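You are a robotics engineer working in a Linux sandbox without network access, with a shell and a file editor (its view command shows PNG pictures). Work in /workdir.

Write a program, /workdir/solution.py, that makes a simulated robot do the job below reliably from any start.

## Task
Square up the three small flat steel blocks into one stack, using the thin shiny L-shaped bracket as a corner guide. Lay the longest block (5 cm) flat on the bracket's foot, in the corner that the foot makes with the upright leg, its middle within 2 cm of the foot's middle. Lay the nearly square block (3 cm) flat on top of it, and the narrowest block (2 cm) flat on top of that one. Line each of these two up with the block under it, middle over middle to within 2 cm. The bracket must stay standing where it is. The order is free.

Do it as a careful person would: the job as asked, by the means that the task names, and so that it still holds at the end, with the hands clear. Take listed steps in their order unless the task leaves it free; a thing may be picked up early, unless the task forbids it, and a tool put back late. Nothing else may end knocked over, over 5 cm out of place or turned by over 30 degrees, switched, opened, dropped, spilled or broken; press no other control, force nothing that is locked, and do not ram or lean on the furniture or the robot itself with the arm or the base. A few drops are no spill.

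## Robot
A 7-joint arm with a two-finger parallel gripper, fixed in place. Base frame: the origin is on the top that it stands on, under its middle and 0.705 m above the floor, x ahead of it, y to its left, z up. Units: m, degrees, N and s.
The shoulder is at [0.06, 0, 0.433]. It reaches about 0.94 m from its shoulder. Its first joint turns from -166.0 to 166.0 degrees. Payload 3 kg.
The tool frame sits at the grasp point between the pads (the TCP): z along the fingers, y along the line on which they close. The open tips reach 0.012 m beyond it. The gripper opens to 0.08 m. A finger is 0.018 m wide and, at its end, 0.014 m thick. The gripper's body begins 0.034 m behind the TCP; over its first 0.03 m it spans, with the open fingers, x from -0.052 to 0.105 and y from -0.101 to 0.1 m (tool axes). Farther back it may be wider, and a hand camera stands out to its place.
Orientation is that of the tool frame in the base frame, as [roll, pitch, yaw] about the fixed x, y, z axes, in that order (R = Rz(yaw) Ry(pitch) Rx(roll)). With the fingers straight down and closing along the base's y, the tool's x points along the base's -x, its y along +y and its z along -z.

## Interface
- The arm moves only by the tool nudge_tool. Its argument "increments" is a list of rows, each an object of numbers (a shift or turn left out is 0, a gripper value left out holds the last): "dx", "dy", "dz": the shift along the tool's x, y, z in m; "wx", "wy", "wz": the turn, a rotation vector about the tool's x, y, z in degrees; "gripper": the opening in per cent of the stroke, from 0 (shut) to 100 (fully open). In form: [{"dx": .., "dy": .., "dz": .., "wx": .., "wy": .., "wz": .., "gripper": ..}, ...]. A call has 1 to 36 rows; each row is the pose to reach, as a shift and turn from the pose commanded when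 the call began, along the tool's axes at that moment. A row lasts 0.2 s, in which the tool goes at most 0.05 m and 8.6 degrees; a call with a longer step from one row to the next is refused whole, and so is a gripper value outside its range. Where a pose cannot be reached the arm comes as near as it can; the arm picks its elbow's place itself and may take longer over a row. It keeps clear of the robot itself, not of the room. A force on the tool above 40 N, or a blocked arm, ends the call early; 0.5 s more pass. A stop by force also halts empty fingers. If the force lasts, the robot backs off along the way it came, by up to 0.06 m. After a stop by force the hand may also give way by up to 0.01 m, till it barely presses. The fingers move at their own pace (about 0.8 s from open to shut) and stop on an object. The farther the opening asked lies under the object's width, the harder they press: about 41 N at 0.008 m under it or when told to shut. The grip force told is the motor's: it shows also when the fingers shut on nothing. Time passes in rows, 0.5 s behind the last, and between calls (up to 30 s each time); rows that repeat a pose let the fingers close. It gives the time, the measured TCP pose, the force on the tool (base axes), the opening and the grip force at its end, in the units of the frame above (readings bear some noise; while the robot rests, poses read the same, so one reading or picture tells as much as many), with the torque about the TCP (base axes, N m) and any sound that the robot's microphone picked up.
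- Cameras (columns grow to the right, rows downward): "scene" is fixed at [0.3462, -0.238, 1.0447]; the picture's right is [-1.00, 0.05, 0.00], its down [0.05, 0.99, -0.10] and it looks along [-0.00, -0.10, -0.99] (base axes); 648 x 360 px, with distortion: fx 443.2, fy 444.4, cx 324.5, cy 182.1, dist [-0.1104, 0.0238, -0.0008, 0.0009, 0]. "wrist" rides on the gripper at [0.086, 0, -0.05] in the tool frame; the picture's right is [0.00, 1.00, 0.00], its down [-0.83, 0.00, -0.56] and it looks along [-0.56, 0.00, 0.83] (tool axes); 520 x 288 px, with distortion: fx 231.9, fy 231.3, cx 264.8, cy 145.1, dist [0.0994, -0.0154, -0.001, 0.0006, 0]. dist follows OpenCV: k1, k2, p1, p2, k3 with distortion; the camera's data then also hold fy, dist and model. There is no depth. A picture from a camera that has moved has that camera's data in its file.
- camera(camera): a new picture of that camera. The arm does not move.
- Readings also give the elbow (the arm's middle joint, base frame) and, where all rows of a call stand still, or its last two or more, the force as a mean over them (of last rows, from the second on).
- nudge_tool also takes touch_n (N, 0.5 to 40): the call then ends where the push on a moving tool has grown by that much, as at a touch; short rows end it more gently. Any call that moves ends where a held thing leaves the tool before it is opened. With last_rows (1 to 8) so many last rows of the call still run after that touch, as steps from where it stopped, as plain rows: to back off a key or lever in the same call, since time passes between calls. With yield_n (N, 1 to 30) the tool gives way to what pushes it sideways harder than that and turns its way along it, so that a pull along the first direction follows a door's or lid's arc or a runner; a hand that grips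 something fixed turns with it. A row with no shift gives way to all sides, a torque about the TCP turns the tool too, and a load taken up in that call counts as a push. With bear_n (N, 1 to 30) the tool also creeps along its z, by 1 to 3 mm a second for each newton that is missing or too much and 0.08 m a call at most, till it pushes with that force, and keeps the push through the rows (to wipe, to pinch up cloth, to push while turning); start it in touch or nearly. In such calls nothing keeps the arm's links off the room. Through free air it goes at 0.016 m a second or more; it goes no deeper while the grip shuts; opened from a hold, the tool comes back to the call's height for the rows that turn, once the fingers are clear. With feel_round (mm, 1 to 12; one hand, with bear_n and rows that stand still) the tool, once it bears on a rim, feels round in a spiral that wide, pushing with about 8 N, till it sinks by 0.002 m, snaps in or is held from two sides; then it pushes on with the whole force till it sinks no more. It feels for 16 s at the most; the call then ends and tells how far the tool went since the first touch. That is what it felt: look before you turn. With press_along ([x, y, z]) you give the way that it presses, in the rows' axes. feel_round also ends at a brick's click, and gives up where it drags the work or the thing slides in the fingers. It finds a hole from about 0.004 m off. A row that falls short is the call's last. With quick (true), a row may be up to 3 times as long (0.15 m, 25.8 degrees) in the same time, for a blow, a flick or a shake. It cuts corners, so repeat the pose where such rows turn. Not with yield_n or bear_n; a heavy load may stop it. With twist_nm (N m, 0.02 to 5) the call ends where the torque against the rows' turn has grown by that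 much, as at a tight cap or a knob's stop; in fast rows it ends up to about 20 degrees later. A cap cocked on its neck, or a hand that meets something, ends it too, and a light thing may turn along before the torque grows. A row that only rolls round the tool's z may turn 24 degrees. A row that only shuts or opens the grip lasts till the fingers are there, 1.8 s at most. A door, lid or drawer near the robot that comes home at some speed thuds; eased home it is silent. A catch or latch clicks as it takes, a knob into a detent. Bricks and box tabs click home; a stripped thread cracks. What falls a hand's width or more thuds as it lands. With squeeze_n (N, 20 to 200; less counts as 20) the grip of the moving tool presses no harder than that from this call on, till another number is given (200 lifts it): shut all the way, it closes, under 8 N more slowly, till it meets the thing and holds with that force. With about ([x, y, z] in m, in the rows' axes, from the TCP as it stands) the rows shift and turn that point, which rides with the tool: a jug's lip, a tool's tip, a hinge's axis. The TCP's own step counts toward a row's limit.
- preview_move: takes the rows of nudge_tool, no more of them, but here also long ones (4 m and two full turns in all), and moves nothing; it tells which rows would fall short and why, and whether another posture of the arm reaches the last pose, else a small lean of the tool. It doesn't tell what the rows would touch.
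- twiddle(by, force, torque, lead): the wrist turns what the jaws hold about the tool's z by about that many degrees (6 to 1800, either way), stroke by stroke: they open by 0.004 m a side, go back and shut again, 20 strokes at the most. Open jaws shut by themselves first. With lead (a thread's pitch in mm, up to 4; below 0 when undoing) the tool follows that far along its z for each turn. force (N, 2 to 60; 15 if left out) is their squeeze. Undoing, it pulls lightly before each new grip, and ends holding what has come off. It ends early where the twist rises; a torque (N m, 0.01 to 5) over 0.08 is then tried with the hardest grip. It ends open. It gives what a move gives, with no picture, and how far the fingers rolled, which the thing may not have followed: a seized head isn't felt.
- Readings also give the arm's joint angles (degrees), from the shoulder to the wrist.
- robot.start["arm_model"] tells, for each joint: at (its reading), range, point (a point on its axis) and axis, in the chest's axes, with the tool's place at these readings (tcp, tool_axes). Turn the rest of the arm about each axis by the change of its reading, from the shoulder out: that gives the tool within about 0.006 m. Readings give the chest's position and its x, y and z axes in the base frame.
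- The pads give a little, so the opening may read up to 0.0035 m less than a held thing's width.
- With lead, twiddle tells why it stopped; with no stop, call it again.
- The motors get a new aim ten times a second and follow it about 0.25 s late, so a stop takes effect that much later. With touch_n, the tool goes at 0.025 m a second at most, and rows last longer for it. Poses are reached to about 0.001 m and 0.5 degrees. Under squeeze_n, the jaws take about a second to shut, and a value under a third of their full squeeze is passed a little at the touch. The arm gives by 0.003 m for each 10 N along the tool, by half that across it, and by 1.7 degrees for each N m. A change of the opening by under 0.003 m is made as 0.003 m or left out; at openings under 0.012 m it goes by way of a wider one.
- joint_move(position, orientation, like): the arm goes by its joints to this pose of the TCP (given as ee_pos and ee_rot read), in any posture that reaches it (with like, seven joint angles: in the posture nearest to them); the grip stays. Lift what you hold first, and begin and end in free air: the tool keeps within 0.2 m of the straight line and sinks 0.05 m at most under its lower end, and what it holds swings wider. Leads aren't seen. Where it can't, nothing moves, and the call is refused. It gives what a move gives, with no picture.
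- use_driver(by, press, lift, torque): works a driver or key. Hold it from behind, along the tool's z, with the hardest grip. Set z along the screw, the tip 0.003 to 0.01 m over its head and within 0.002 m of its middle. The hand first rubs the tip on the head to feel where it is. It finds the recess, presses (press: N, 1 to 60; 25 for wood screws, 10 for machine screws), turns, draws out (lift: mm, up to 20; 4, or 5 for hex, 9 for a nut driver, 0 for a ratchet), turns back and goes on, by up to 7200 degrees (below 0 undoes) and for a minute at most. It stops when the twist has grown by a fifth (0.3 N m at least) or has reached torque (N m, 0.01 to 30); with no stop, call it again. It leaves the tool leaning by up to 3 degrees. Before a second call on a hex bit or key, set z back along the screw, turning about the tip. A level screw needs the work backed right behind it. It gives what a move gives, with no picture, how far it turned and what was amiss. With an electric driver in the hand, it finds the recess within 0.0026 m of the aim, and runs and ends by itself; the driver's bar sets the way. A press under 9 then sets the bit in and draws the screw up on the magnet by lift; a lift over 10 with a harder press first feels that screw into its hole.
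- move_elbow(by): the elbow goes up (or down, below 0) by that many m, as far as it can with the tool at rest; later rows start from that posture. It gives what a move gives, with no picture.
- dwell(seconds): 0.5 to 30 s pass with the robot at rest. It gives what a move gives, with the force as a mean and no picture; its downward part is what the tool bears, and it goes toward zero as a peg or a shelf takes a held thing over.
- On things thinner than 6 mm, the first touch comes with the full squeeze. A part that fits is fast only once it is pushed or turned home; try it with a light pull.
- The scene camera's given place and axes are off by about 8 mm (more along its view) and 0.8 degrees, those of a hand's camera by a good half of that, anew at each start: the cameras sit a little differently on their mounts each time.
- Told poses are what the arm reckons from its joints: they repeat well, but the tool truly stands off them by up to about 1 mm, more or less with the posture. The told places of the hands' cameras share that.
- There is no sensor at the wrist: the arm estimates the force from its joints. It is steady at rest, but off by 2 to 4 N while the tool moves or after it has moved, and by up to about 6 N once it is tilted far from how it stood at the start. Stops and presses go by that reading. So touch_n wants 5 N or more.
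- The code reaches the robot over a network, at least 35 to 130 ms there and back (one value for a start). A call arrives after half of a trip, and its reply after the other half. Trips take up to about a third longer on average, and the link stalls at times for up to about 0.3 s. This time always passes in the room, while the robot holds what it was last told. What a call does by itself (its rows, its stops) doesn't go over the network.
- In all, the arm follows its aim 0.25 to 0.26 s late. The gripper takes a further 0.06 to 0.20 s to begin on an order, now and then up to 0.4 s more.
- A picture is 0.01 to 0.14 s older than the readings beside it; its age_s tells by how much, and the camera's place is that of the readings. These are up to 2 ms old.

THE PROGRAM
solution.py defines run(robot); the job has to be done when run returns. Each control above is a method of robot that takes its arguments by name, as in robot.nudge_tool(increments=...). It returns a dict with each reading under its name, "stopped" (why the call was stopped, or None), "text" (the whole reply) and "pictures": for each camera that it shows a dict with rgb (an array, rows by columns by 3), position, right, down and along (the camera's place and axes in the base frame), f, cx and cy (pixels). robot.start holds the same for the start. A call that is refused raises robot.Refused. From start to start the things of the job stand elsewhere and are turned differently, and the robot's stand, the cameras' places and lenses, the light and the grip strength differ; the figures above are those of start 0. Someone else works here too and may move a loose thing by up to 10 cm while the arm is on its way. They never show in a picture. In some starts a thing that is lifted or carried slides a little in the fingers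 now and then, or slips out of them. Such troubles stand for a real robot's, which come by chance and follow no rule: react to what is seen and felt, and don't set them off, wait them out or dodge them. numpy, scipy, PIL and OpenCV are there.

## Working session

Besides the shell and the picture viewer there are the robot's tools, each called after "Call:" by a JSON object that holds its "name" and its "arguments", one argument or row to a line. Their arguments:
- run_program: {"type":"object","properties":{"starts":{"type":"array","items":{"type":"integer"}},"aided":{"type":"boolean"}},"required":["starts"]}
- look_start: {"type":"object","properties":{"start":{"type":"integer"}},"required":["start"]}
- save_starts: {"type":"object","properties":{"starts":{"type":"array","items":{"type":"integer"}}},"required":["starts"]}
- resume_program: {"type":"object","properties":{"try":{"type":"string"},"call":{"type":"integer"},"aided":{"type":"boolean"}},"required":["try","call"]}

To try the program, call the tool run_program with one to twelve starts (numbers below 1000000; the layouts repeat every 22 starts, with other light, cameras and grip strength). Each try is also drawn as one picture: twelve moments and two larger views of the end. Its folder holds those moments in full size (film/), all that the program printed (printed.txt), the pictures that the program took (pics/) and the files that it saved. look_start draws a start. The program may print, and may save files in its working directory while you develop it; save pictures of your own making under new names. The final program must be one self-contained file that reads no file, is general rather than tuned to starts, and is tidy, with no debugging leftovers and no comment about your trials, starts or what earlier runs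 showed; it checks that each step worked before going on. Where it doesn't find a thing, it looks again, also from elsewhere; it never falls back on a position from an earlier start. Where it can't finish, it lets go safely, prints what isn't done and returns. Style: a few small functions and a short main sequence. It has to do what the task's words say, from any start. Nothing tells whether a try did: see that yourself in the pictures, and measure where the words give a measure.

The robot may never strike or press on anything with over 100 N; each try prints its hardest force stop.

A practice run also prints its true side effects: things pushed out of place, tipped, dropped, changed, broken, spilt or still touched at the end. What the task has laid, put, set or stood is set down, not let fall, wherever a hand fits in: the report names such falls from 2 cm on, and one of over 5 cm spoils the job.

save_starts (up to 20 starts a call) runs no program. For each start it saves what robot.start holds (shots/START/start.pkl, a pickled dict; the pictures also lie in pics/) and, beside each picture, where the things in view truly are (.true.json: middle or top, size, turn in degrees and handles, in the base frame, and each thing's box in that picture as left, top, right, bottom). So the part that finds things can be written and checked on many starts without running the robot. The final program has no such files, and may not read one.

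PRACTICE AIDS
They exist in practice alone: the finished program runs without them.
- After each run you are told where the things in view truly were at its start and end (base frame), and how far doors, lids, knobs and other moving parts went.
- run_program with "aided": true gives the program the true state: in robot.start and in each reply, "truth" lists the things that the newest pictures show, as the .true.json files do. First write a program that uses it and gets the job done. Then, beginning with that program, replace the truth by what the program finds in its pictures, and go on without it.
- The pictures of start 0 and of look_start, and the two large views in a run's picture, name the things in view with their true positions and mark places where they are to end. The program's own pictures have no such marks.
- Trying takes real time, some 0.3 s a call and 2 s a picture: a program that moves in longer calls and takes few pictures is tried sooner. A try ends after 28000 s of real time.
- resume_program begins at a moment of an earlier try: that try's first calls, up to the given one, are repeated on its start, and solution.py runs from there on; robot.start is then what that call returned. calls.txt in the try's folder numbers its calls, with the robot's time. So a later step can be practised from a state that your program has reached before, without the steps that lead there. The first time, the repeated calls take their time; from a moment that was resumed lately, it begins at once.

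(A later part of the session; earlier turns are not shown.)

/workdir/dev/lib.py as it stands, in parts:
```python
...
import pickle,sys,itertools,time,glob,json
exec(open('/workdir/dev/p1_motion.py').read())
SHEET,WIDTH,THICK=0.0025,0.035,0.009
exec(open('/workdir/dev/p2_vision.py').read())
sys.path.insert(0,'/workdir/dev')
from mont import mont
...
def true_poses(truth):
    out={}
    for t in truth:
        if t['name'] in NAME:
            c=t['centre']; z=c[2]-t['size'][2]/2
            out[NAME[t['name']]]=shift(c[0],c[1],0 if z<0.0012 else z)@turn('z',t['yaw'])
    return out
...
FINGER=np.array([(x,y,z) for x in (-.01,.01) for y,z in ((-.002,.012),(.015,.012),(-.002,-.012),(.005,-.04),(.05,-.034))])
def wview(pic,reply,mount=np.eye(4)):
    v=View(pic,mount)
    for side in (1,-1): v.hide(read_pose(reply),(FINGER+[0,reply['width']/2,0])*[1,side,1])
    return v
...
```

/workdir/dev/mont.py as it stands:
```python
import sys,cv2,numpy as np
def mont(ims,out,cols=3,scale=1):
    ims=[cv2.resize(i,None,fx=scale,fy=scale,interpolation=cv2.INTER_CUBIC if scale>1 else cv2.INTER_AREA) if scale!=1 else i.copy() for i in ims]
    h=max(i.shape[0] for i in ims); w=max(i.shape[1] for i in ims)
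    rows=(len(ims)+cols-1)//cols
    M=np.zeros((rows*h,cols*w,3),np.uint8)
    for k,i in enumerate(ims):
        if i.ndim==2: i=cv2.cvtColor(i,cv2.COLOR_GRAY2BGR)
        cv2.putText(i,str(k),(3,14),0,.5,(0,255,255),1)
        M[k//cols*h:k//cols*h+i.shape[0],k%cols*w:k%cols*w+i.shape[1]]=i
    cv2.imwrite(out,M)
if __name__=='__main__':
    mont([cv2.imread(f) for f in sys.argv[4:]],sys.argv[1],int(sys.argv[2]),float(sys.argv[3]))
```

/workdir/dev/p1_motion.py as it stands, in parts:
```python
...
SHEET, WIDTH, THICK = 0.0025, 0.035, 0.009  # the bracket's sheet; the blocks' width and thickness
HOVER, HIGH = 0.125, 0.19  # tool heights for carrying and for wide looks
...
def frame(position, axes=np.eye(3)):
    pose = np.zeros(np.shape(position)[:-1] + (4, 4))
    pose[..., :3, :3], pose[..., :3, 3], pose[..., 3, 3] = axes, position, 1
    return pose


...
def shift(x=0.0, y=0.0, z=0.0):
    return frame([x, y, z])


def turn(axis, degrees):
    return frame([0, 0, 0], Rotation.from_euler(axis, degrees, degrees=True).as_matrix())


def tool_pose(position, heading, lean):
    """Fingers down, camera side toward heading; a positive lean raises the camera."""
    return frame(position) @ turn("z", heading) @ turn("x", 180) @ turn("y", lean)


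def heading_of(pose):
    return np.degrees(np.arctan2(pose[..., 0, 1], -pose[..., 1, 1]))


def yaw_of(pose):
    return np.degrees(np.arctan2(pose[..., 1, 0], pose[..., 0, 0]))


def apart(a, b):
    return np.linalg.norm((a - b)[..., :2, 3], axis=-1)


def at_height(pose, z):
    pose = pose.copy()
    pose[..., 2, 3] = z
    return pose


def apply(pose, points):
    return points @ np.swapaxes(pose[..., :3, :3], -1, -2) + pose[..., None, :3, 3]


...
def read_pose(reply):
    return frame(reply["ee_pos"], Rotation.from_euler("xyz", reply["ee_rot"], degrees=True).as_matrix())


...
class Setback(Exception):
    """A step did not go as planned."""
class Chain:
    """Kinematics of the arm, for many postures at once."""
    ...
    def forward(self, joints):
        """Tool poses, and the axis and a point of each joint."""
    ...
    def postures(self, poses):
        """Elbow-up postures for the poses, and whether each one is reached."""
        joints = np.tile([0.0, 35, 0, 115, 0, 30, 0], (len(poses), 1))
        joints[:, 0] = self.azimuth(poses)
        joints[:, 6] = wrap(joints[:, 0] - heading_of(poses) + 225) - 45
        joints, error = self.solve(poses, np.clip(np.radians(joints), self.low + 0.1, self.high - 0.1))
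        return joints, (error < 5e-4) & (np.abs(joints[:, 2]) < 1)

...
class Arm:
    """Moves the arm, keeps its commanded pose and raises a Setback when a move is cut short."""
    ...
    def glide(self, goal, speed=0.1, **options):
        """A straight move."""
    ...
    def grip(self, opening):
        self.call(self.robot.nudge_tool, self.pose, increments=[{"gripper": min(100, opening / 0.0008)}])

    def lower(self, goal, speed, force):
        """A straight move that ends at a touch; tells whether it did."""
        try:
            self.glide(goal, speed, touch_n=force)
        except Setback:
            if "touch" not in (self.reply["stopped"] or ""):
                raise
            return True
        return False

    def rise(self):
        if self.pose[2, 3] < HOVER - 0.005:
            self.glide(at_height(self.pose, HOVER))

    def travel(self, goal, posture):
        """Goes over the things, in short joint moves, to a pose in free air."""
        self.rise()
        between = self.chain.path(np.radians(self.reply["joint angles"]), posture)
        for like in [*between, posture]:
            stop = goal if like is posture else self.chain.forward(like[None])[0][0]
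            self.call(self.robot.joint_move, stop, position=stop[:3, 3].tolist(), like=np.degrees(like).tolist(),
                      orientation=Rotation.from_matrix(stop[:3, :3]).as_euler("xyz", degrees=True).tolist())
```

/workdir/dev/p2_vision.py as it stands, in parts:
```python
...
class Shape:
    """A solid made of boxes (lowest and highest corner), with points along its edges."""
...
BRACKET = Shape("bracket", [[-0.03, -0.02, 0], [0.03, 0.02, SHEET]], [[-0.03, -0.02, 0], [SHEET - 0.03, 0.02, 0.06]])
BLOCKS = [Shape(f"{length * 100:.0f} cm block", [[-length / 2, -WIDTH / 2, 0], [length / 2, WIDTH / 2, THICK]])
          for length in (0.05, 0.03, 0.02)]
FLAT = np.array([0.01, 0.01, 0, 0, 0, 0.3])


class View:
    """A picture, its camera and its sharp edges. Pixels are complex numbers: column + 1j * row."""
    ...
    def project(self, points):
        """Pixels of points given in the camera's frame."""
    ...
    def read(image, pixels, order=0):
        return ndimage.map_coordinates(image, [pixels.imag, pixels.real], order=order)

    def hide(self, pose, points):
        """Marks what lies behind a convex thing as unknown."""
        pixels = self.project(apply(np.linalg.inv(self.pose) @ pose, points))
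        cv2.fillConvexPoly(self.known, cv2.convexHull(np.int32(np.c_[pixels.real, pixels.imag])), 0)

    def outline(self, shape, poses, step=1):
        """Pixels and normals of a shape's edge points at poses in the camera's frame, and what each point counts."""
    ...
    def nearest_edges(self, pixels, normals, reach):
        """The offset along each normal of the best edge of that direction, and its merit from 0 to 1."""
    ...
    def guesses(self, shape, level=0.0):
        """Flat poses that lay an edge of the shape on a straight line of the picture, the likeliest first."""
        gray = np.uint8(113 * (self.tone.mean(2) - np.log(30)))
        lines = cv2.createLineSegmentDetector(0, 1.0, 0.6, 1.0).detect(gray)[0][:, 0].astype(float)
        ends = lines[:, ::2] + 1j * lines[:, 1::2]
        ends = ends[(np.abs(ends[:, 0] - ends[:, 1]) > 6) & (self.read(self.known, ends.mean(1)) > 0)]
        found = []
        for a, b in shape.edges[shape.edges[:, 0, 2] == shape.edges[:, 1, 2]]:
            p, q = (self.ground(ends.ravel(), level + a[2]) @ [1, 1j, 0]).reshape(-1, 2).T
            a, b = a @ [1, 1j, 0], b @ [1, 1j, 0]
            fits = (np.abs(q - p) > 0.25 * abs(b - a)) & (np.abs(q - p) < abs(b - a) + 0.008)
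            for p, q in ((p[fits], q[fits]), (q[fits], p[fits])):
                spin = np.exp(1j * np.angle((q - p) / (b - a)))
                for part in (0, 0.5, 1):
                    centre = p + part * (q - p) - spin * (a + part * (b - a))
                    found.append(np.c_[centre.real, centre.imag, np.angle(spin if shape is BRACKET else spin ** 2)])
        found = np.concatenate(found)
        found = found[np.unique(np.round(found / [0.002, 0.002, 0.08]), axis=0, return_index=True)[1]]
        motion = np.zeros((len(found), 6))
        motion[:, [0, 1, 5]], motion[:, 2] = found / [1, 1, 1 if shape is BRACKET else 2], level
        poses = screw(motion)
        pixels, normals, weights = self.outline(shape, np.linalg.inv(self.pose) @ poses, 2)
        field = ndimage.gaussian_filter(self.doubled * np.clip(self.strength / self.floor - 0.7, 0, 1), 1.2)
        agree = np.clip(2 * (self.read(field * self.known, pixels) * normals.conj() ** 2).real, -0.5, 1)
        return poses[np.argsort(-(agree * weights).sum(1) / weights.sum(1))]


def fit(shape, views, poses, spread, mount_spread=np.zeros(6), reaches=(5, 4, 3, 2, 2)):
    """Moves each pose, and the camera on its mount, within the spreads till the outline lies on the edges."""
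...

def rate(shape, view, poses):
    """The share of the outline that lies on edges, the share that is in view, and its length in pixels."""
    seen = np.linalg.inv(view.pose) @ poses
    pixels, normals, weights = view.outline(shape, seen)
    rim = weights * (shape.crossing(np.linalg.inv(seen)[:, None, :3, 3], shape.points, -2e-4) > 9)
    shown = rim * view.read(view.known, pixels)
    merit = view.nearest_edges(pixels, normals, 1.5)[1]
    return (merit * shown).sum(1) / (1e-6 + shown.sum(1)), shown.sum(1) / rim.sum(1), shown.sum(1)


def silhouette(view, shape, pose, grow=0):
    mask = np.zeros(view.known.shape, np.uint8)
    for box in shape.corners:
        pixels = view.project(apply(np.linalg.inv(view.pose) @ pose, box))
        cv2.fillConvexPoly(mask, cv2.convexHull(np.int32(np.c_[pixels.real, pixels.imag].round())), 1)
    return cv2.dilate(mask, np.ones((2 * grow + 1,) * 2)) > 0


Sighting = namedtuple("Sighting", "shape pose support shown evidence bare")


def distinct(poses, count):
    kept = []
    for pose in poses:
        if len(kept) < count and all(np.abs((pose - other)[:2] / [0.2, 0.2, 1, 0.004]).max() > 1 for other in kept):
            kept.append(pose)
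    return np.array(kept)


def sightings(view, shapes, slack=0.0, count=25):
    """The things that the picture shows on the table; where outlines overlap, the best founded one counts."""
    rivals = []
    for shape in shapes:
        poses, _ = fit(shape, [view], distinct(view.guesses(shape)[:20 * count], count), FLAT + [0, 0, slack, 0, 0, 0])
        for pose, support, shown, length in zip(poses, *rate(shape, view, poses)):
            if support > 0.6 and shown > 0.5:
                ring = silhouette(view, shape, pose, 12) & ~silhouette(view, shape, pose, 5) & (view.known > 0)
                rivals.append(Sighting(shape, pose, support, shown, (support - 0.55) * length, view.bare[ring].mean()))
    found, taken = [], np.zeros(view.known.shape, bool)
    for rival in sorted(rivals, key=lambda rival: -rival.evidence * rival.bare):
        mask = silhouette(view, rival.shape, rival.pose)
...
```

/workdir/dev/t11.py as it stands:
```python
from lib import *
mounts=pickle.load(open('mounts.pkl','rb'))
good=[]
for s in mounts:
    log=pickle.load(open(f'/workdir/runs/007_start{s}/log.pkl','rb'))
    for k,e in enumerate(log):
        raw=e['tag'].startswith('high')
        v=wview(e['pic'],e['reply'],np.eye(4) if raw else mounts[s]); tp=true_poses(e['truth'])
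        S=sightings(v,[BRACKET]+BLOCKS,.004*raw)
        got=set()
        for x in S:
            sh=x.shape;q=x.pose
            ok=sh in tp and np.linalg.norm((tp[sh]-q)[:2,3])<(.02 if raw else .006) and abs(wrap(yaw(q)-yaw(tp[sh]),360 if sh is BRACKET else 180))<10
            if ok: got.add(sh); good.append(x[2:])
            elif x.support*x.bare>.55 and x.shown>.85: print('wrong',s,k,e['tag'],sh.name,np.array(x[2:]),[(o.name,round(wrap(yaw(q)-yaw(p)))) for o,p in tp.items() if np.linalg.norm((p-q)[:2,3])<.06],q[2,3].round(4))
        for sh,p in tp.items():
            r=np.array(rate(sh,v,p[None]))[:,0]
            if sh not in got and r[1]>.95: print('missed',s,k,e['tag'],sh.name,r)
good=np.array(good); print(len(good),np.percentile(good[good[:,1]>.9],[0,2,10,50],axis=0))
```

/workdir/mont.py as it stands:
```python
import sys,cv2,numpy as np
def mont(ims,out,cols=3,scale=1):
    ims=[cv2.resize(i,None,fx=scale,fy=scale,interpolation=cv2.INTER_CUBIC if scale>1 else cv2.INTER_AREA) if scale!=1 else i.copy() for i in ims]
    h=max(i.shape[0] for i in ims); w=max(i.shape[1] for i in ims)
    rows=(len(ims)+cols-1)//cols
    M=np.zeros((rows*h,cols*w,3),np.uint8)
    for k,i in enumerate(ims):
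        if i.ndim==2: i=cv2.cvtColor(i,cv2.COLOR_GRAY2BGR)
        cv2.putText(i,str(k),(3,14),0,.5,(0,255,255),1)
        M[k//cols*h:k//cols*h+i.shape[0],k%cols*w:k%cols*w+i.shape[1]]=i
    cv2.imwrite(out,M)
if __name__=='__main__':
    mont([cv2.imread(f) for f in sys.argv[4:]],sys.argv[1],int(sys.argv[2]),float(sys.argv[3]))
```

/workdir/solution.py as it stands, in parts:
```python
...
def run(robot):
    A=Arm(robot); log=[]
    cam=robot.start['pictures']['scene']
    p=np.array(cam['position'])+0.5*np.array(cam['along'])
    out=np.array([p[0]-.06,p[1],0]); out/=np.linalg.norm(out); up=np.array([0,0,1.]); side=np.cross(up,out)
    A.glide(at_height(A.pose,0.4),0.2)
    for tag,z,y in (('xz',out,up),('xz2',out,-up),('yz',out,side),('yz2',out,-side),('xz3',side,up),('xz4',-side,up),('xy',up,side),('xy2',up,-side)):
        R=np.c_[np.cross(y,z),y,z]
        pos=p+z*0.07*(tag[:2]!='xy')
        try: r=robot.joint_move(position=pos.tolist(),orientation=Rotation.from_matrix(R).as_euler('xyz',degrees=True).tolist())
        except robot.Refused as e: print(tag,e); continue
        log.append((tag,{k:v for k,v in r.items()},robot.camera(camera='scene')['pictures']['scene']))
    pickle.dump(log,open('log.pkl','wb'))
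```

```bash
cd /workdir/dev; python3 - <<'E'
s=open('p1_motion.py').read()
s=s.replace('''            if "touch" not in (self.reply["stopped"] or ""):''','''            if "force" not in (self.reply["stopped"] or ""):''')
s=s.replace('''    def travel(self, goal, posture):
        """Goes over the things, in short joint moves, to a pose in free air."""
        self.rise()
''','''    def travel(self, goal):
        """Goes over the things, in short joint moves, to a pose in free air."""
        self.rise()
        posture = self.chain.postures(goal[None])[0][0]
''')
open('p1_motion.py','w').write(s)
s=open('p2_vision.py').read()
i=s.index('def rate(')
s=s[:i]+'''def rate(shape, view, poses):
    """The share of the outline that lies on edges, the share of it that is in view, and the length of that."""
    pixels, normals, weights = view.outline(shape, np.linalg.inv(view.pose) @ poses)
    shown, merit = weights * view.read(view.known, pixels), view.nearest_edges(pixels, normals, 1.5)[1]
    return (merit * shown).sum(1) / (1 + shown.sum(1)), shown.sum(1) / weights.sum(1), shown.sum(1)


def refit(shape, views, pose, reach, spread=FLAT, mount_spread=np.zeros(6), **options):
    """The best founded pose within reach of the given one, its support, and the camera's shift on its mount."""
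    steps = [np.arange(-far, far + 1e-6, 0.004) for far in reach]
    starts = pose @ np.array([shift(x, y) for x, y in itertools.product(*steps)])
    poses, mounts = fit(shape, views, starts, spread, mount_spread, **options)
    support = np.mean([rate(shape, view, view.pose @ np.linalg.inv(view.pose @ mounts) @ poses)[0]
                       for view in views], 0)
    best = np.argmax(support - 10 * apart(poses, pose))
    return poses[best], support[best], mounts[best]


def distinct(poses, count):
    kept = []
    for pose in poses[:20 * count]:
        if len(kept) < count and all(apart(pose, other) > 0.005 or pose[:2, 0] @ other[:2, 0] < 0.98 for other in kept):
            kept.append(pose)
    return np.reshape(kept, (-1, 4, 4))


def sightings(view, shapes, slack=0.0, count=25):
    """The things that a picture shows on the table; where outlines overlap, the best founded one counts."""
    rivals = []
    for shape in shapes:
        poses, _ = fit(shape, [view], distinct(view.guesses(shape), count), FLAT + [0, 0, slack, 0, 0, 0])
        for pose, support, shown, length in zip(poses, *rate(shape, view, poses)):
            if support > 0.55 and shown > 0.5:
                ring = view.silhouette(pose, shape.corners, 12) & ~view.silhouette(pose, shape.corners, 5)
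                bare = (view.bare * view.known)[ring].sum() / (1 + view.known[ring].sum())
                rivals.append(((support - 0.5) * length * bare, Sighting(shape, pose, support, shown, bare)))
    found, taken = [], np.zeros(view.known.shape, bool)
    for _, rival in sorted(rivals, key=lambda rival: -rival[0]):
        mask = view.silhouette(rival.pose, rival.shape.corners)
        if rival.bare > 0.5 and taken[mask].mean() < 0.4:
            found.append(rival._replace(pose=at_height(rival.pose, 0)))
            taken |= mask
    return found
'''
s=s.replace('''    def hide(self, pose, points):
        """Marks what lies behind a convex thing as unknown."""
        pixels = self.project(apply(np.linalg.inv(self.pose) @ pose, points))
        cv2.fillConvexPoly(self.known, cv2.convexHull(np.int32(np.c_[pixels.real, pixels.imag])), 0)
''','''    def silhouette(self, pose, parts, grow=0):
        """The mask of convex parts, each given by its corners."""
        mask = np.zeros(self.known.shape, np.uint8)
        for pixels in self.project(apply(np.linalg.inv(self.pose) @ pose, np.array(parts))):
            cv2.fillConvexPoly(mask, cv2.convexHull(np.int32(np.c_[pixels.real, pixels.imag].round())), 1)
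        return cv2.dilate(mask, np.ones((2 * grow + 1, 2 * grow + 1))) > 0

    def hide(self, pose, parts, grow=2):
        self.known[self.silhouette(pose, parts, grow)] = 0
''')
s=s.replace('''np.angle(spin if shape is BRACKET else spin ** 2)])''','''np.angle(spin ** folds) / folds])''')
s=s.replace('''found / [1, 1, 1 if shape is BRACKET else 2], level''','''found, level''')
s=s.replace('''        found = []
        for a, b in shape.edges[''','''        found, folds = [], 2 if shape in BLOCKS else 1
        for a, b in shape.edges[''').replace('[0.002, 0.002, 0.08]','[0.002, 0.002, 0.05]')
s=s.replace('''FLAT = np.array([0.01, 0.01, 0, 0, 0, 0.3])
''','''SEATS = [shift(SHEET - 0.005, 0, SHEET + level * THICK) for level in range(3)]  # in the bracket's frame
STACKS = [Shape("stack", *BRACKET.boxes, *(block.boxes[0] + seat[:3, 3] for block, seat in zip(BLOCKS[:count], SEATS)))
          for count in range(4)]
FLAT = np.array([0.01, 0.01, 0, 0, 0, 0.3])  # how far a fit may shift and turn (radians) a thing that lies flat
Sighting = namedtuple("Sighting", "shape pose support shown bare")
''')
open('p2_vision.py','w').write(s)
s=open('lib.py').read()
s=s.replace("SHEET,WIDTH,THICK=0.0025,0.035,0.009\n","")
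s=s.replace("v.hide(read_pose(reply),(FINGER+[0,reply['width']/2,0])*[1,side,1])","v.hide(read_pose(reply),[(FINGER+[0,reply['width']/2,0])*[1,side,1]],0)")
open('lib.py','w').write(s)
E
cat > t15.py <<'E'
from lib import *
mounts=pickle.load(open('mounts.pkl','rb'))
st=pickle.load(open('/workdir/shots/0/start.pkl','rb')); c=Chain(st); print(c.point,np.degrees(c.low),np.degrees(c.high))
rng=np.random.default_rng(0)
for s in mounts:
    log=pickle.load(open(f'/workdir/runs/007_start{s}/log.pkl','rb'))
    cal=[e for e in log if e['tag']=='cal'][1:]
    tp=true_poses(cal[-1]['truth'])[BRACKET]
    S=[x for x in sightings(wview(log[0]['pic'],log[0]['reply']),[BRACKET]+BLOCKS,.004) if x.shape is BRACKET]
    views=[wview(e['pic'],e['reply']) for e in cal]
    out=''
    for k in range(3):
        p0=S[0].pose if k==0 else tp@shift(*rng.normal(0,.008,2))@turn('z',rng.normal()*3)
        t0=time.time()
        P,sup,M=refit(BRACKET,views,p0,(.008,.008),FLAT,[.004]*3+[.008]*3,reaches=(16,13,10,8,6,4,3,2,2))
        out+=f' | init {apart(p0,tp)*1e3:.0f} err {apart(P,tp)*1e3:.1f} sup {sup:.2f} dM {(M-mounts[s])[:3,3]*1e3}'
    print(s,'%.1fs'%(time.time()-t0),out)
E
python3 t15.py; sed -i 's/good.append(x\[2:\])/good.append(x[2:])/' t11.py; python3 t11.py
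```

```text
[[ 0.06  0.    0.43]
 [ 0.06  0.    0.43]
 [ 0.07 -0.06  0.74]
 [ 0.09 -0.14  0.73]
 [ 0.14 -0.4   0.43]
 [ 0.14 -0.4   0.43]
 [ 0.16 -0.48  0.33]] [-161.71  -96.71 -161.71    8.29 -161.71  -30.71 -206.71] [161.71  96.71 161.71 171.71 161.71 176.71 116.71]
0 0.5s  | init 5 err 1.4 sup 0.82 dM [-1.5   1.59 -3.36] | init 1 err 1.4 sup 0.82 dM [-1.51  1.59 -3.36] | init 4 err 1.4 sup 0.82 dM [-1.51  1.59 -3.36]
1 0.5s  | init 3 err 0.7 sup 0.88 dM [0.23 1.28 1.55] | init 13 err 0.4 sup 0.85 dM [ 1.31 -0.45 -0.52] | init 11 err 0.7 sup 0.88 dM [0.27 1.28 1.53]
2 0.5s  | init 10 err 0.6 sup 0.81 dM [ 1.26  0.28 -0.67] | init 19 err 0.6 sup 0.74 dM [-0.4  -0.31 -0.41] | init 7 err 0.5 sup 0.81 dM [ 1.18  0.22 -0.44]
3 0.5s  | init 4 err 0.2 sup 0.88 dM [-0.1  -0.05  0.6 ] | init 9 err 0.2 sup 0.88 dM [-0.1  -0.05  0.56] | init 12 err 0.2 sup 0.88 dM [-0.1  -0.05  0.62]
5 0.5s  | init 2 err 0.9 sup 0.89 dM [0.09 0.04 0.05] | init 7 err 0.9 sup 0.88 dM [ 0.05 -0.37  0.11] | init 8 err 0.9 sup 0.89 dM [0.09 0.03 0.03]
6 0.5s  | init 5 err 0.5 sup 0.91 dM [ 0.41 -0.37 -0.98] | init 8 err 0.5 sup 0.91 dM [ 0.43 -0.38 -1.06] | init 5 err 0.2 sup 0.90 dM [-0.03 -0.24  1.15]
7 0.5s  | init 2 err 0.1 sup 0.87 dM [-1.13 -1.21  1.86] | init 5 err 0.1 sup 0.89 dM [-1.15 -1.42  1.95] | init 16 err 0.4 sup 0.85 dM [ 0.02 -0.01 -0.35]
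8 0.5s  | init 3 err 0.9 sup 0.88 dM [ 0.1  -0.11 -0.01] | init 12 err 0.9 sup 0.88 dM [ 0.09 -0.1   0.01] | init 12 err 0.9 sup 0.88 dM [ 0.09 -0.13  0.01]
9 0.5s  | init 10 err 0.7 sup 0.89 dM [ 0.96  0.46 -1.04] | init 18 err 0.3 sup 0.79 dM [ 1.48  0.08 -3.28] | init 10 err 0.9 sup 0.94 dM [ 0.16 -0.29  0.18]
10 0.5s  | init 4 err 0.9 sup 0.87 dM [-0.01 -0.41 -1.05] | init 11 err 0.8 sup 0.86 dM [-0.01 -0.42 -1.06] | init 11 err 1.2 sup 0.88 dM [ 0.51 -0.15  1.2 ]
13 0.5s  | init 1 err 0.8 sup 0.89 dM [-0.46  0.23 -0.5 ] | init 10 err 0.7 sup 0.89 dM [-0.15 -0.05  0.03] | init 5 err 0.8 sup 0.89 dM [-0.21 -0.05  0.26]
14 0.5s  | init 7 err 0.2 sup 0.89 dM [-0.2  -0.28  1.14] | init 16 err 0.2 sup 0.89 dM [-0.12 -0.23  0.96] | init 18 err 0.2 sup 0.89 dM [-0.1  -0.22  0.51]
missed 9 3 cal 2 cm block [ 0.46  1.   33.51]
247 [[0.7  0.96 0.64]
 [0.74 1.   0.75]
 [0.83 1.   0.85]
 [0.89 1.   0.98]]
```

```bash
cd /workdir/dev; cat > p3_job.py <<'E'


# ---------------------------------------------------------------- planning

Grasp = namedtuple("Grasp", "hold entry span cost")
FINGER = np.array([[[-0.009, 0, -0.012], [0.009, 0.014, 0.012]], [[-0.011, 0.004, -0.034], [0.011, 0.027, -0.012]]])
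PALM = np.array([[[-0.022, -0.101, -0.07], [0.022, 0.101, -0.034]], [[-0.032, -0.101, -0.15], [0.032, 0.101, -0.07]],
                 [[-0.052, -0.017, -0.08], [-0.022, 0.017, -0.042]], [[0.022, -0.015, -0.095], [0.106, 0.015, -0.05]]])
UNDERSIDE = np.array([(x, y, -0.032) for x in (-0.025, 0.025) for y in np.linspace(-0.11, 0.11, 9)]
                     + [(x, y, -0.042) for x in (-0.06, 0.11) for y in (-0.02, 0.02)]
                     + [(0, y, 0.008) for y in (-0.05, -0.03, 0.03, 0.05)])
FLIPS = np.array([np.eye(4), turn("z", 180)])


def grasps(block):
    """Ways to grasp a block: the tool in its frame once shut and before, the width held, and how odd the way is."""
    rows = []
    for across, lean, offset, skew in itertools.product((0, 1), range(-30, 51, 10), (-1, 0, 1), (0, -15, 15)):
        length, span = 2 * block.boxes[0, 1, [across, 1 - across]]
        tips = 0.012 * np.cos(np.radians(lean)) + 0.009 * abs(np.sin(np.radians(lean)))
        hold = turn("z", 90 * across) @ tool_pose([0.2 * offset * length, 0, tips + 0.001], 0, lean)
        cost = (abs(lean) - 20) ** 2 / 400 + 0.7 * (lean < 0) + 0.3 * abs(offset) + 0.1 * abs(skew) + across
        rows.append((hold, turn("z", skew) @ hold, span, cost))
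    return Grasp(*map(np.array, zip(*rows)))


def gap_to(boxes, points):
    """For each set of points, the least distance to the boxes."""
    return np.min([np.linalg.norm(points - np.clip(points, *box), axis=-1).min(-1) for box in boxes], 0)


def clutter(views, points):
    """From 0 to 1: how steadily the pictures show something other than a bare surface at the points."""
    shown = covered = np.zeros(points.shape[:-1])
    for view in views:
        pixels = view.project(apply(np.linalg.inv(view.pose), points))
        known = view.read(view.known, pixels)
        shown, covered = shown + known, covered + known * (1 - view.read(view.bare, pixels))
    return ((covered + 0.2) / (shown + 0.5)) ** 4


# ---------------------------------------------------------------- looking

class Bench:
    """Finds the things with the cameras and keeps track of where they are."""

    def __init__(self, arm):
        self.arm, self.views, self.mount = arm, [], None
        self.places, self.traces, self.table = {}, {}, [np.zeros(2)]
        self.stacked = []
        self.eye = np.linalg.inv(arm.pose) @ View(arm.robot.start["pictures"]["wrist"]).pose

    def photograph(self):
        picture = self.arm.robot.camera(camera="wrist")["pictures"]["wrist"]
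        view = View(picture, np.eye(4) if self.mount is None else self.mount)
        finger = np.array([*itertools.product(*FINGER[0].T), *itertools.product(*FINGER[1].T)])
        finger = finger + [0, self.arm.reply["width"] / 2, 0]
        view.hide(self.arm.pose, [finger, finger * [1, -1, 1]], 5)
        return view

    def look_at(self, point, height, heading=None):
        """A picture of a point on the table, with the hand as near to the heading as the arm allows."""
        heading = heading_of(self.arm.pose) if heading is None else heading
        turns, leans = np.array(list(itertools.product(range(-180, 180, 20), (0, 20, 35, -15)))).T
        poses = np.array([tool_pose([0, 0, height], heading + extra, lean) for extra, lean in zip(turns, leans)])
        eyes = poses @ self.eye
        poses[:, :2, 3] = point[:2] - eyes[:, :2, 3] + eyes[:, :2, 2] * (eyes[:, 2, 3] / eyes[:, 2, 2])[:, None]
        cost = np.where(self.arm.chain.postures(poses)[1], np.abs(turns) + 1.5 * np.abs(leans - 5), np.inf)
        if np.isinf(cost.min()):
            raise Setback("a spot is out of the camera's reach")
        self.arm.travel(poses[cost.argmin()])
        return self.photograph()

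    def lose(self, shape, trace=None):
        pose = self.places.pop(shape, None)
        self.traces[shape] = (pose if trace is None else trace)[:2, 3]

    def note(self, view):
        """Takes in the things that a picture shows and keeps it as evidence of the clutter; tells which they were."""
        slack, loose, shown = 0.004 * (self.mount is None), [b for b in BLOCKS if b not in self.stacked], []
        if BRACKET not in self.places:
            shown += [seen for seen in sightings(view, [BRACKET, *loose], slack) if seen.shape is BRACKET]
            self.believe(view, shown)
        if BRACKET in self.places:
            view.hide(self.places[BRACKET], STACKS[len(self.stacked)].corners)
        believed = self.believe(view, sightings(view, loose, slack))
        self.keep(view)
        return believed

    def believe(self, view, found):
        believed = []
        for seen in found:
            if seen.support < 0.68 or seen.shape in believed:
                continue
            x, y, depth = (np.linalg.inv(view.pose) @ seen.pose)[:3, 3]
            rivals = [shape for shape, pose in self.places.items()
                      if shape is not seen.shape and apart(pose, seen.pose) < 0.02]
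            last = not rivals and set(self.places) | {seen.shape} == {BRACKET, *BLOCKS}
            if np.hypot(x, y) > 0.75 * depth or depth > 0.4 or seen.shown < (0.6 if last else 0.9):
                self.traces.setdefault(seen.shape, seen.pose[:2, 3])
            elif BRACKET not in rivals:
                for shape in rivals:
                    self.lose(shape)
                self.places[seen.shape] = seen.pose
                believed.append(seen.shape)
        return believed

    def keep(self, view):
        for shape, pose in self.places.items():
            view.hide(pose, shape.corners, 8)
        self.views.append(view)

    def likely_spots(self):
        """Where missing things were last glimpsed, what the scene camera suggests, then ever wider around."""
        scene = View(self.arm.robot.camera(camera="scene")["pictures"]["scene"])
        hints = sorted(sightings(scene, [BRACKET, *BLOCKS], count=100), key=lambda seen: -seen.support * seen.bare)
        traces = [self.traces.pop(shape) for shape in list(self.traces) if shape not in self.places]
        yield from 2 * traces
        for seen in hints:
            if seen.support * seen.bare > 0.5 and all(apart(seen.pose, pose) > 0.03 for pose in self.places.values()):
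                yield seen.pose[:2, 3]
        anchors = traces + [pose[:2, 3] for pose in self.places.values()] or [seen.pose[:2, 3] for seen in hints[:3]]
        grid = np.mgrid[-0.9:0.9:0.13, -0.9:0.9:0.13].reshape(2, -1).T
        distance = np.linalg.norm(grid[:, None] - np.reshape(anchors, (-1, 2)), axis=2).min(1, initial=1)
        yield from grid[np.argsort(distance)[:(distance < 0.2).sum()]]

    def find(self, shapes):
        """Looks at one likely spot after another until the things are found."""
        spots, heading = self.likely_spots(), None
        while missing := [shape for shape in shapes if shape not in self.places]:
            spot = next(spots, None)
            if spot is None:
                raise Setback(f"the {missing[0].name} was not found")
            if 0.17 < np.linalg.norm(spot - self.arm.chain.point[0, :2]) < 0.92:
                found = self.note(self.look_at(spot, HIGH, heading))
                heading = None if found else heading_of(self.arm.pose) + 110
        self.table += [self.places[shape][:2, 3] for shape in shapes]

    def confirm(self, block, view):
        """Makes sure that a block is still about where it was, and places it anew."""
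        before = self.places[block]
        view.hide(self.places[BRACKET], BRACKET.corners[1:])
        pose, support, _ = refit(block, [view], before, (0.004, 0.004))
        seen = block in self.note(view)
        if not seen and block in self.places:
            self.places[block] = pose
            if support < 0.6:
                self.lose(block)
        if block not in self.places or apart(self.places[block], before) > 0.015:
            raise Setback(f"the {block.name} is not where it was")
        self.places[block] = min(self.places[block] @ FLIPS, key=lambda pose: np.abs(pose - before).sum())

    def circle(self, sides):
        """Pictures of the bracket from several sides."""
        bracket = self.places[BRACKET]
        return [self.look_at(apply(bracket, np.array([aim]))[0], HOVER, yaw_of(bracket) + side) for side, aim in sides]

    def place_bracket(self, pose, support):
        if support < 0.6:
            self.lose(BRACKET)
            raise Setback("the bracket is not where it was")
        self.places[BRACKET] = pose

    def calibrate(self):
        """Finds how the wrist camera sits on its mount, and the bracket's exact place, from all four sides."""
        views = self.circle([(0, (0, 0.05, 0)), (90, (0.05, 0, 0)), (180, (0, 0.05, 0)), (270, (0.05, 0, 0))])
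        pose, support, mount = refit(BRACKET, views, self.places[BRACKET], (0.008, 0.008), FLAT,
                                     [0.004] * 3 + [0.008] * 3, reaches=(16, 13, 10, 8, 6, 4, 3, 2, 2))
        self.place_bracket(pose, support)
        self.mount = mount
        for view in self.views + views:
            view.pose = view.pose @ mount
        for view in views:
            self.note(view)

    def inspect(self, block):
        """Looks whether a block lies on the bracket at its level; tells how far it is off its seat, or None."""
        level = BLOCKS.index(block)
        views = self.circle([(180, (0.03, 0, 0)), (90, (0.02, 0, 0)), (0, (0, 0, 0)), (270, (0.02, 0, 0))])
        self.place_bracket(*refit(STACKS[level + 1], views, self.places[BRACKET], (0.004, 0.004))[:2])
        seat = self.places[BRACKET] @ SEATS[level]
        for view in views:
            view.hide(self.places[BRACKET], BRACKET.corners[1:])
        pose, support, _ = refit(block, views, seat, (0.012, 0.008))
        if support < 0.6:
            self.lose(block, seat)
            return None
        self.places[block] = pose
        return max(apart(pose, seat), 0.0004 * abs(yaw_of(np.linalg.inv(seat) @ pose)))


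# ---------------------------------------------------------------- handling

class Stacker:
    """Picks the blocks up and lays them down."""

    def __init__(self, robot):
        self.arm = Arm(robot)
        self.bench = Bench(self.arm)
        self.held, self.failed, self.tolerance = None, [], 0.003

    def hazard(self, poses, opening, block):
        """How risky tool poses are; infinite where the arm cannot take them or would meet a known thing."""
        chain, shape = self.arm.chain, poses.shape[:-2]
        poses, opening = poses.reshape(-1, 4, 4), np.broadcast_to(opening, shape).reshape(-1, 1)
        (low, reached), (high, above) = chain.postures(poses), chain.postures(at_height(poses, HOVER))
        _, axes, joints = chain.forward(low)
        forearm = np.stack([joints[:, 5] + along * (joints[:, 3] - joints[:, 5]) + aside * axes[:, 5]
                            for along in (0, 0.2) for aside in (-0.07, 0, 0.07)], 1)
        things = np.concatenate([apply(pose, other.points) for other, pose in self.bench.places.items()
                                 if other is not block])
        things = things[things[:, 2] > poses[:, 2, 3].min() - 0.0125]
        local = apply(np.linalg.inv(poses), things)
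        folded = np.dstack([local[..., 0], np.abs(local[..., 1]) - opening / 2, local[..., 2]])
        gap = np.min([gap_to(PALM, local), gap_to(FINGER, folded), forearm[..., 2].min(1) - 0.06,
                      np.linalg.norm(forearm[:, :, None] - things, axis=3).min((1, 2)) - 0.065], 0)
        under = np.concatenate([apply(poses, UNDERSIDE), forearm - [0, 0, 0.06]], 1)
        risk = (clutter(self.bench.views, under) * np.interp(under[..., 2], [0.02, 0.06, 0.13], [6, 2, 0])).sum(1)
        risk += 10 * np.clip(1 - gap / 0.018, 0, 1) ** 2
        risk += np.clip(1 - np.minimum(low - chain.low, chain.high - low).min(1) / 0.1, 0, 1)
        for pose in self.failed:
            risk += 3 * ((apart(poses, pose) < 0.03) & (poses[:, :3, 0] @ pose[:3, 0] > 0.97))
        fine = reached & above & (np.abs(low - high).max(1) < 1) & (gap > 0.003)
        return np.where(fine, risk, np.inf).reshape(shape)

    def free_spots(self, block):
        """Poses on bare table, between the places where things have lain."""
        table = np.unique(np.round(self.bench.table, 2), axis=0)
        spots = [0.8 * (a + part * (b - a)) + 0.2 * table.mean(0)
                 for a, b in itertools.combinations(table, 2) for part in (0.25, 0.5, 0.75)]
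        spots = [shift(*spot) for spot in np.unique(np.round(np.divide(spots, 0.04)), axis=0) * 0.04]
        return np.array([spot @ turn("z", yaw) for spot in spots for yaw in range(0, 360, 30)
                         if all(apart(spot, pose) > 0.075 for other, pose in self.bench.places.items()
                                if other is not block)]).reshape(-1, 4, 4)

    def plan(self, block, seat):
        """The block's pose, the grasp and the pose to lay it down in: its seat, or a spot to grasp it anew."""
        ways, starts, ends = grasps(block), self.bench.places[block] @ FLIPS, seat @ FLIPS
        take = ways.cost + self.hazard(starts[:, None] @ ways.entry, ways.span + 0.024, block)
        put = self.hazard(ends[:, None] @ ways.hold, ways.span + 0.012, block)
        direct, last = take.min(0) + put.min(0), ways.cost + put.min(0)
        way, cost = direct.argmin(), direct.min()
        end = ends[put[:, way].argmin()]
        if cost > take.min() + last.min() + 2 and len(spots := self.free_spots(block)):
            first = take.min(0).argmin()
            stop = self.hazard(spots @ ways.hold[first], ways.span[first] + 0.012, block)
            again = np.min([self.hazard(spots @ flip @ ways.hold[last.argmin()], WIDTH + 0.024, block)
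                            for flip in FLIPS], 0)
            detour = take.min() + last.min() + 2 + stop + again + apart(spots, starts[0])
            if detour.min() < cost:
                way, cost, end = first, detour.min(), spots[detour.argmin()]
        if np.isinf(cost):
            self.bench.lose(block)
            raise Setback(f"there is no way to move the {block.name}")
        return starts[take[:, way].argmin()], Grasp(*(values[way] for values in ways)), end

    def pick(self, block, grasp):
        arm, bench = self.arm, self.bench
        arm.grip(grasp.span + 0.024)
        arm.travel(at_height(bench.places[block] @ grasp.entry, HOVER))
        for clearance in (0.03, 0.005):
            bench.confirm(block, bench.photograph())
            tool = bench.places[block] @ grasp.entry
            arm.glide(at_height(tool, arm.pose[2, 3]))
            if arm.lower(shift(z=clearance) @ tool, 0.025, 8):
                self.failed.append(tool)
                raise Setback(f"the hand met something on its way to the {block.name}")
        arm.lower(tool, 0.005, 6)
        arm.grip(0)
        if abs(arm.reply["width"] - grasp.span) > 0.004:
            self.failed.append(tool)
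            raise Setback(f"the fingers missed the {block.name}")
        self.held = block, grasp, tool @ np.linalg.inv(grasp.hold)
        del bench.places[block]
        arm.rise()

    def check_load(self, end):
        """From just short of the bracket: sees that it stands where it did, and how the block sits in the fingers."""
        arm, bench, (block, grasp, _) = self.arm, self.bench, self.held
        arm.travel(at_height(self.back(end, 0.03) @ grasp.hold, HOVER))
        view = bench.photograph()
        pose, support, _ = refit(block, [view], arm.pose @ np.linalg.inv(grasp.hold), (0.008, 0),
                                 [0.004, 0, 0.001, 0, 0, 0])
        if support > 0.6:
            self.held = block, grasp._replace(hold=np.linalg.inv(pose) @ arm.pose), self.held[2]
        view.hide(pose, block.corners, 4)
        if refit(STACKS[len(bench.stacked)], [view], bench.places[BRACKET], (0, 0))[1] < 0.45:
            bench.place_bracket(None, 0)

    def back(self, pose, distance):
        """The pose moved away from the bracket's leg."""
        return frame(distance * self.bench.places[BRACKET][:3, 0]) @ pose

    def set_down(self, end, run_in=0.0):
        """Lowers the held block short of its pose, eases it there, and lets go once it is felt to rest."""
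        arm, (block, grasp, _) = self.arm, self.held
        tool = end @ grasp.hold
        short = self.back(tool, run_in) if run_in else tool
        (arm.glide if run_in else arm.travel)(at_height(short, HOVER))
        if arm.lower(shift(z=0.004) @ short, 0.025, 8) and arm.pose[2, 3] > tool[2, 3] + 0.007:
            self.failed.append(tool)
            raise Setback(f"the {block.name} met something on its way down")
        arm.glide(at_height(tool, arm.pose[2, 3] + 0.0005), 0.015)
        if not arm.lower(shift(z=-0.005) @ tool, 0.005, 6):
            raise Setback(f"nothing bears the {block.name}")
        arm.grip(grasp.span + 0.012)
        self.held, self.bench.places[block] = None, end
        arm.rise()
        arm.grip(0.08)

    def stack(self, block):
        """One move of a block: onto its seat, or to a spot where it can be grasped the right way."""
        bench = self.bench
        bench.find([BRACKET, block])
        bench.confirm(block, bench.look_at(bench.places[block][:3, 3], HIGH))
        seat = bench.places[BRACKET] @ SEATS[BLOCKS.index(block)]
        bench.places[block], grasp, end = self.plan(block, seat)
        self.pick(block, grasp)
        if apart(end, seat) > 0:
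            return self.set_down(end)
        self.check_load(end)
        self.set_down(end, 0.008)
        error = bench.inspect(block)
        if error is None or error > self.tolerance:
            self.tolerance = min(0.012, self.tolerance + 0.003)
            raise Setback(f"the {block.name} does not lie well")
        bench.stacked.append(block)

    def recover(self):
        """Leaves the hand empty and above the things."""
        arm = self.arm
        if self.held and arm.reply["width"] < 0.01:
            self.bench.lose(self.held[0], arm.pose)
            self.held = None
        if self.held:
            self.set_down(self.held[2])
        arm.grip(max(arm.reply["width"] + 0.012, WIDTH + 0.024) if arm.pose[2, 3] < 0.07 else 0.08)
        arm.rise()
        arm.grip(0.08)


def run(robot):
    stacker = Stacker(robot)
    bench, troubled = stacker.bench, False
    for _ in range(24):
        try:
            if troubled:
                stacker.recover()
            troubled = False
            if len(bench.stacked) == len(BLOCKS):
                break
            if bench.mount is None:
                bench.find([BRACKET, *BLOCKS])
                bench.calibrate()
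            stacker.stack(BLOCKS[len(bench.stacked)])
        except Setback as setback:
            print(setback)
            troubled = True
    for block in BLOCKS[len(bench.stacked):]:
        print(f"Not done: the {block.name} is not on the stack.")
E
cat > debug_tail.py <<'E'


# ---- development tail
import pickle as _pk, time as _time
np.set_printoptions(precision=4, suppress=True, linewidth=200)
_LOG = []
_run = run
def _fmt(p): return f"[{p[0,3]:.4f} {p[1,3]:.4f} {p[2,3]:.4f}] yaw {yaw_of(p):.1f}"
def _wrap(cls, name, show):
    f = getattr(cls, name)
    def g(self, *a, **k):
        r = f(self, *a, **k); show(self, r, *a, **k); return r
    setattr(cls, name, g)
_T = {}
def _truth(r):
    for t in r.get('truth', []) or []: _T[t['name'][:2]] = t
def _photo(self, view):
    _LOG.append(dict(kind='view', pic=_T.get('pic'), truth=_T.get('truth'), cmd=self.arm.pose.copy(), reply={k: v for k, v in self.arm.reply.items() if k not in ('truth', 'pictures')}, mount=self.mount, places={s.name: p for s, p in self.places.items()}, stacked=len(self.stacked), who=[f.function for f in __import__('inspect').stack()[2:6]]))
    p = self.arm.pose
    print(f"  pic {len(_LOG)-1} t={self.arm.reply['t']:.1f} at {p[:3,3].round(3)} h {heading_of(p):.0f} lean {np.degrees(np.arcsin(p[2,0])):.0f}", _LOG[-1]['who'][:3])
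_wrap(Bench, 'photograph', _photo)
_wrap(Bench, 'believe', lambda self, r, view, found: print('     seen', [(s.shape.name, _fmt(s.pose), round(s.support, 2), round(s.shown, 2), round(s.bare, 2), s.shape in r) for s in found]) if found else None)
_wrap(Stacker, 'plan', lambda self, r, block, seat: print(f"PLAN {block.name} from {_fmt(r[0])} to {_fmt(r[2])} direct {apart(r[2], seat)==0} span {r[1].span:.3f} lean {np.degrees(np.arcsin(r[1].hold[2,0])):.0f} offset {r[1].hold[:2,3]} cost {r[1].cost:.2f}"))
_wrap(Arm, 'lower', lambda self, r, goal, speed, force: print(f"     lower touch={r} z {self.pose[2,3]:.4f} goal {goal[2,3]:.4f} F {self.reply['ft_force']}") if r or speed < .01 else None)
_wrap(Bench, 'calibrate', lambda self, r: print('MOUNT', self.mount[:3, 3], _fmt(self.places[BRACKET])))
_wrap(Bench, 'inspect', lambda self, r, block: print('INSPECT', block.name, r))
_refit = refit
def refit(shape, views, pose, *a, **k):
    r = _refit(shape, views, pose, *a, **k); d = np.linalg.inv(pose) @ r[0]
    print(f"     refit {shape.name} n={len(views)} support {r[1]:.2f} moved {(d[:3,3]*1e3).round(1)} {yaw_of(d):.1f}"); return r
class _Spy:
    def __init__(self, robot): self._r = robot; self.start = robot.start; self.Refused = robot.Refused; self.low = 1
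    def camera(self, **k):
        r = self._r.camera(**k); _T['pic'] = r['pictures'][k['camera']]; _T['truth'] = r.get('truth'); return r
    def __getattr__(self, name):
        f = getattr(self._r, name)
        def g(**k):
            r = f(**k)
            if r.get('stopped') and 'as much as was asked' not in r['stopped']: print('     STOP', name, r['t'], r['ee_pos'], r['stopped'], r.get('sound'))
            return r
        return g
def run(robot):
    t0 = _time.process_time()
    try: _run(_Spy(robot))
    finally:
        print('cpu', _time.process_time() - t0); _pk.dump(_LOG, open('log.pkl', 'wb'))
E
cat > build.sh <<'E'
#!/bin/bash
cd /workdir/dev; cat p1_motion.py p2_vision.py p3_job.py > ../solution.py
[ "$1" = final ] || cat debug_tail.py >> ../solution.py
python3 -m py_compile ../solution.py; rm -rf ../__pycache__; wc -l ../solution.py
E
chmod +x build.sh; ./build.sh
sed -i "s#^sys.path.insert#exec(open('/workdir/dev/p3_job.py').read())\nsys.path.insert#; s/^FINGER=/FINGER0=/; s/(FINGER+/(FINGER0+/" lib.py
cat > t16.py <<'E'
from lib import *
class R:
    Refused=Exception
for s in range(22):
    r=R(); r.start=pickle.load(open(f'/workdir/shots/{s}/start.pkl','rb'))
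    tp=true_poses(json.load(open(f'/workdir/shots/{s}/pics/000_scene.true.json'))['things'])
    S=Stacker(r); B=S.bench; B.places=dict(tp); B.table+=[p[:2,3] for p in tp.values()]
    out=''; t0=time.time()
    for i,b in enumerate(BLOCKS):
        seat=tp[BRACKET]@SEATS[i]
        for k in range(3):
            try: st,g,end=S.plan(b,seat)
            except Setback as e: out+=' FAIL'; break
            out+=f" [{b.name[0]} lean {np.degrees(np.arcsin(g.hold[2,0])):.0f} span {g.span*1e3:.0f} off {g.hold[:2,3].sum()*1e3:.0f} skew {yaw_of(g.entry@np.linalg.inv(g.hold)):.0f}{'' if apart(end,seat)==0 else ' VIA %.2f,%.2f'%tuple(end[:2,3])}]"
            B.places[b]=end
            if apart(end,seat)==0: break
        B.places[b]=seat; B.stacked.append(b)
    print(s,'%.1fs'%(time.time()-t0),out,flush=True)
E
python3 t16.py
```

```text
807 ../solution.py
0 1.0s  [5 lean 20 span 35 off -10 skew 0] [3 lean 20 span 35 off -6 skew 0] [2 lean 20 span 35 off -4 skew 0]
1 1.0s  [5 lean 10 span 35 off -10 skew 0] [3 lean 20 span 35 off -6 skew 0] [2 lean 20 span 35 off -4 skew 0]
2 1.0s  [5 lean 20 span 35 off -10 skew 0] [3 lean -30 span 35 off 6 skew 0] [2 lean 20 span 35 off -4 skew 0]
3 1.0s  [5 lean 20 span 35 off -10 skew 0] [3 lean 30 span 35 off -6 skew -0] [2 lean 20 span 35 off -4 skew 0]
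4 1.0s  [5 lean 20 span 35 off -10 skew 0] [3 lean 20 span 35 off -6 skew 0] [2 lean 20 span 35 off -4 skew 0]
5 1.0s  [5 lean 20 span 35 off -10 skew 0] [3 lean 30 span 35 off -6 skew -0] [2 lean 20 span 35 off -4 skew 0]
6 1.0s  [5 lean 20 span 35 off -10 skew 0] [3 lean 20 span 35 off -6 skew 0] [2 lean 20 span 35 off -4 skew 0]
7 1.0s  [5 lean 20 span 35 off -10 skew 0] [3 lean 30 span 35 off -6 skew -0] [2 lean 20 span 35 off -4 skew 0]
8 1.7s  [5 lean 10 span 50 off 0 skew 0 VIA 0.44,0.44] [5 lean 20 span 35 off -10 skew 0] [3 lean 20 span 35 off -6 skew 0] [2 lean 20 span 35 off -4 skew 0]
9 1.3s  [5 lean 20 span 35 off -10 skew 0] [3 lean 20 span 35 off -6 skew 0] [2 lean 20 span 35 off -4 skew 15]
10 1.0s  [5 lean 30 span 35 off -10 skew 15] [3 lean 20 span 35 off -6 skew 0] [2 lean 20 span 35 off -4 skew 0]
11 1.0s  [5 lean 20 span 35 off -10 skew 0] [3 lean 30 span 35 off -6 skew -0] [2 lean 20 span 35 off -4 skew 0]
12 1.0s  [5 lean 20 span 35 off -10 skew 0] [3 lean 20 span 35 off -6 skew 0] [2 lean 20 span 35 off -4 skew 0]
13 1.0s  [5 lean 20 span 35 off 0 skew -15] [3 lean 20 span 35 off -6 skew 0] [2 lean 20 span 35 off -4 skew 0]
14 1.0s  [5 lean 20 span 35 off -10 skew 0] [3 lean 20 span 35 off -6 skew 0] [2 lean 20 span 35 off -4 skew 0]
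15 1.0s  [5 lean 30 span 35 off -10 skew 15] [3 lean 20 span 35 off -6 skew 0] [2 lean 20 span 35 off -4 skew 0]
16 1.0s  [5 lean -30 span 35 off 10 skew 0] [3 lean 20 span 35 off -6 skew 0] [2 lean 20 span 35 off -4 skew 0]
17 1.0s  [5 lean 30 span 35 off -10 skew -0] [3 lean 20 span 35 off -6 skew 0] [2 lean 20 span 35 off -4 skew 0]
18 1.1s  [5 lean 30 span 35 off -10 skew 15] [3 lean 20 span 35 off -6 skew 0] [2 lean 20 span 35 off -4 skew 0]
19 1.1s  [5 lean 20 span 35 off -10 skew 0] [3 lean 20 span 35 off -6 skew 0] [2 lean 20 span 35 off -4 skew 0]
20 1.0s  [5 lean 20 span 35 off -10 skew 0] [3 lean -20 span 35 off 6 skew -0] [2 lean 30 span 35 off -4 skew 15]
21 1.0s  [5 lean 20 span 35 off 0 skew 0] [3 lean 20 span 35 off -6 skew -15] [2 lean 20 span 35 off -4 skew 0]
```

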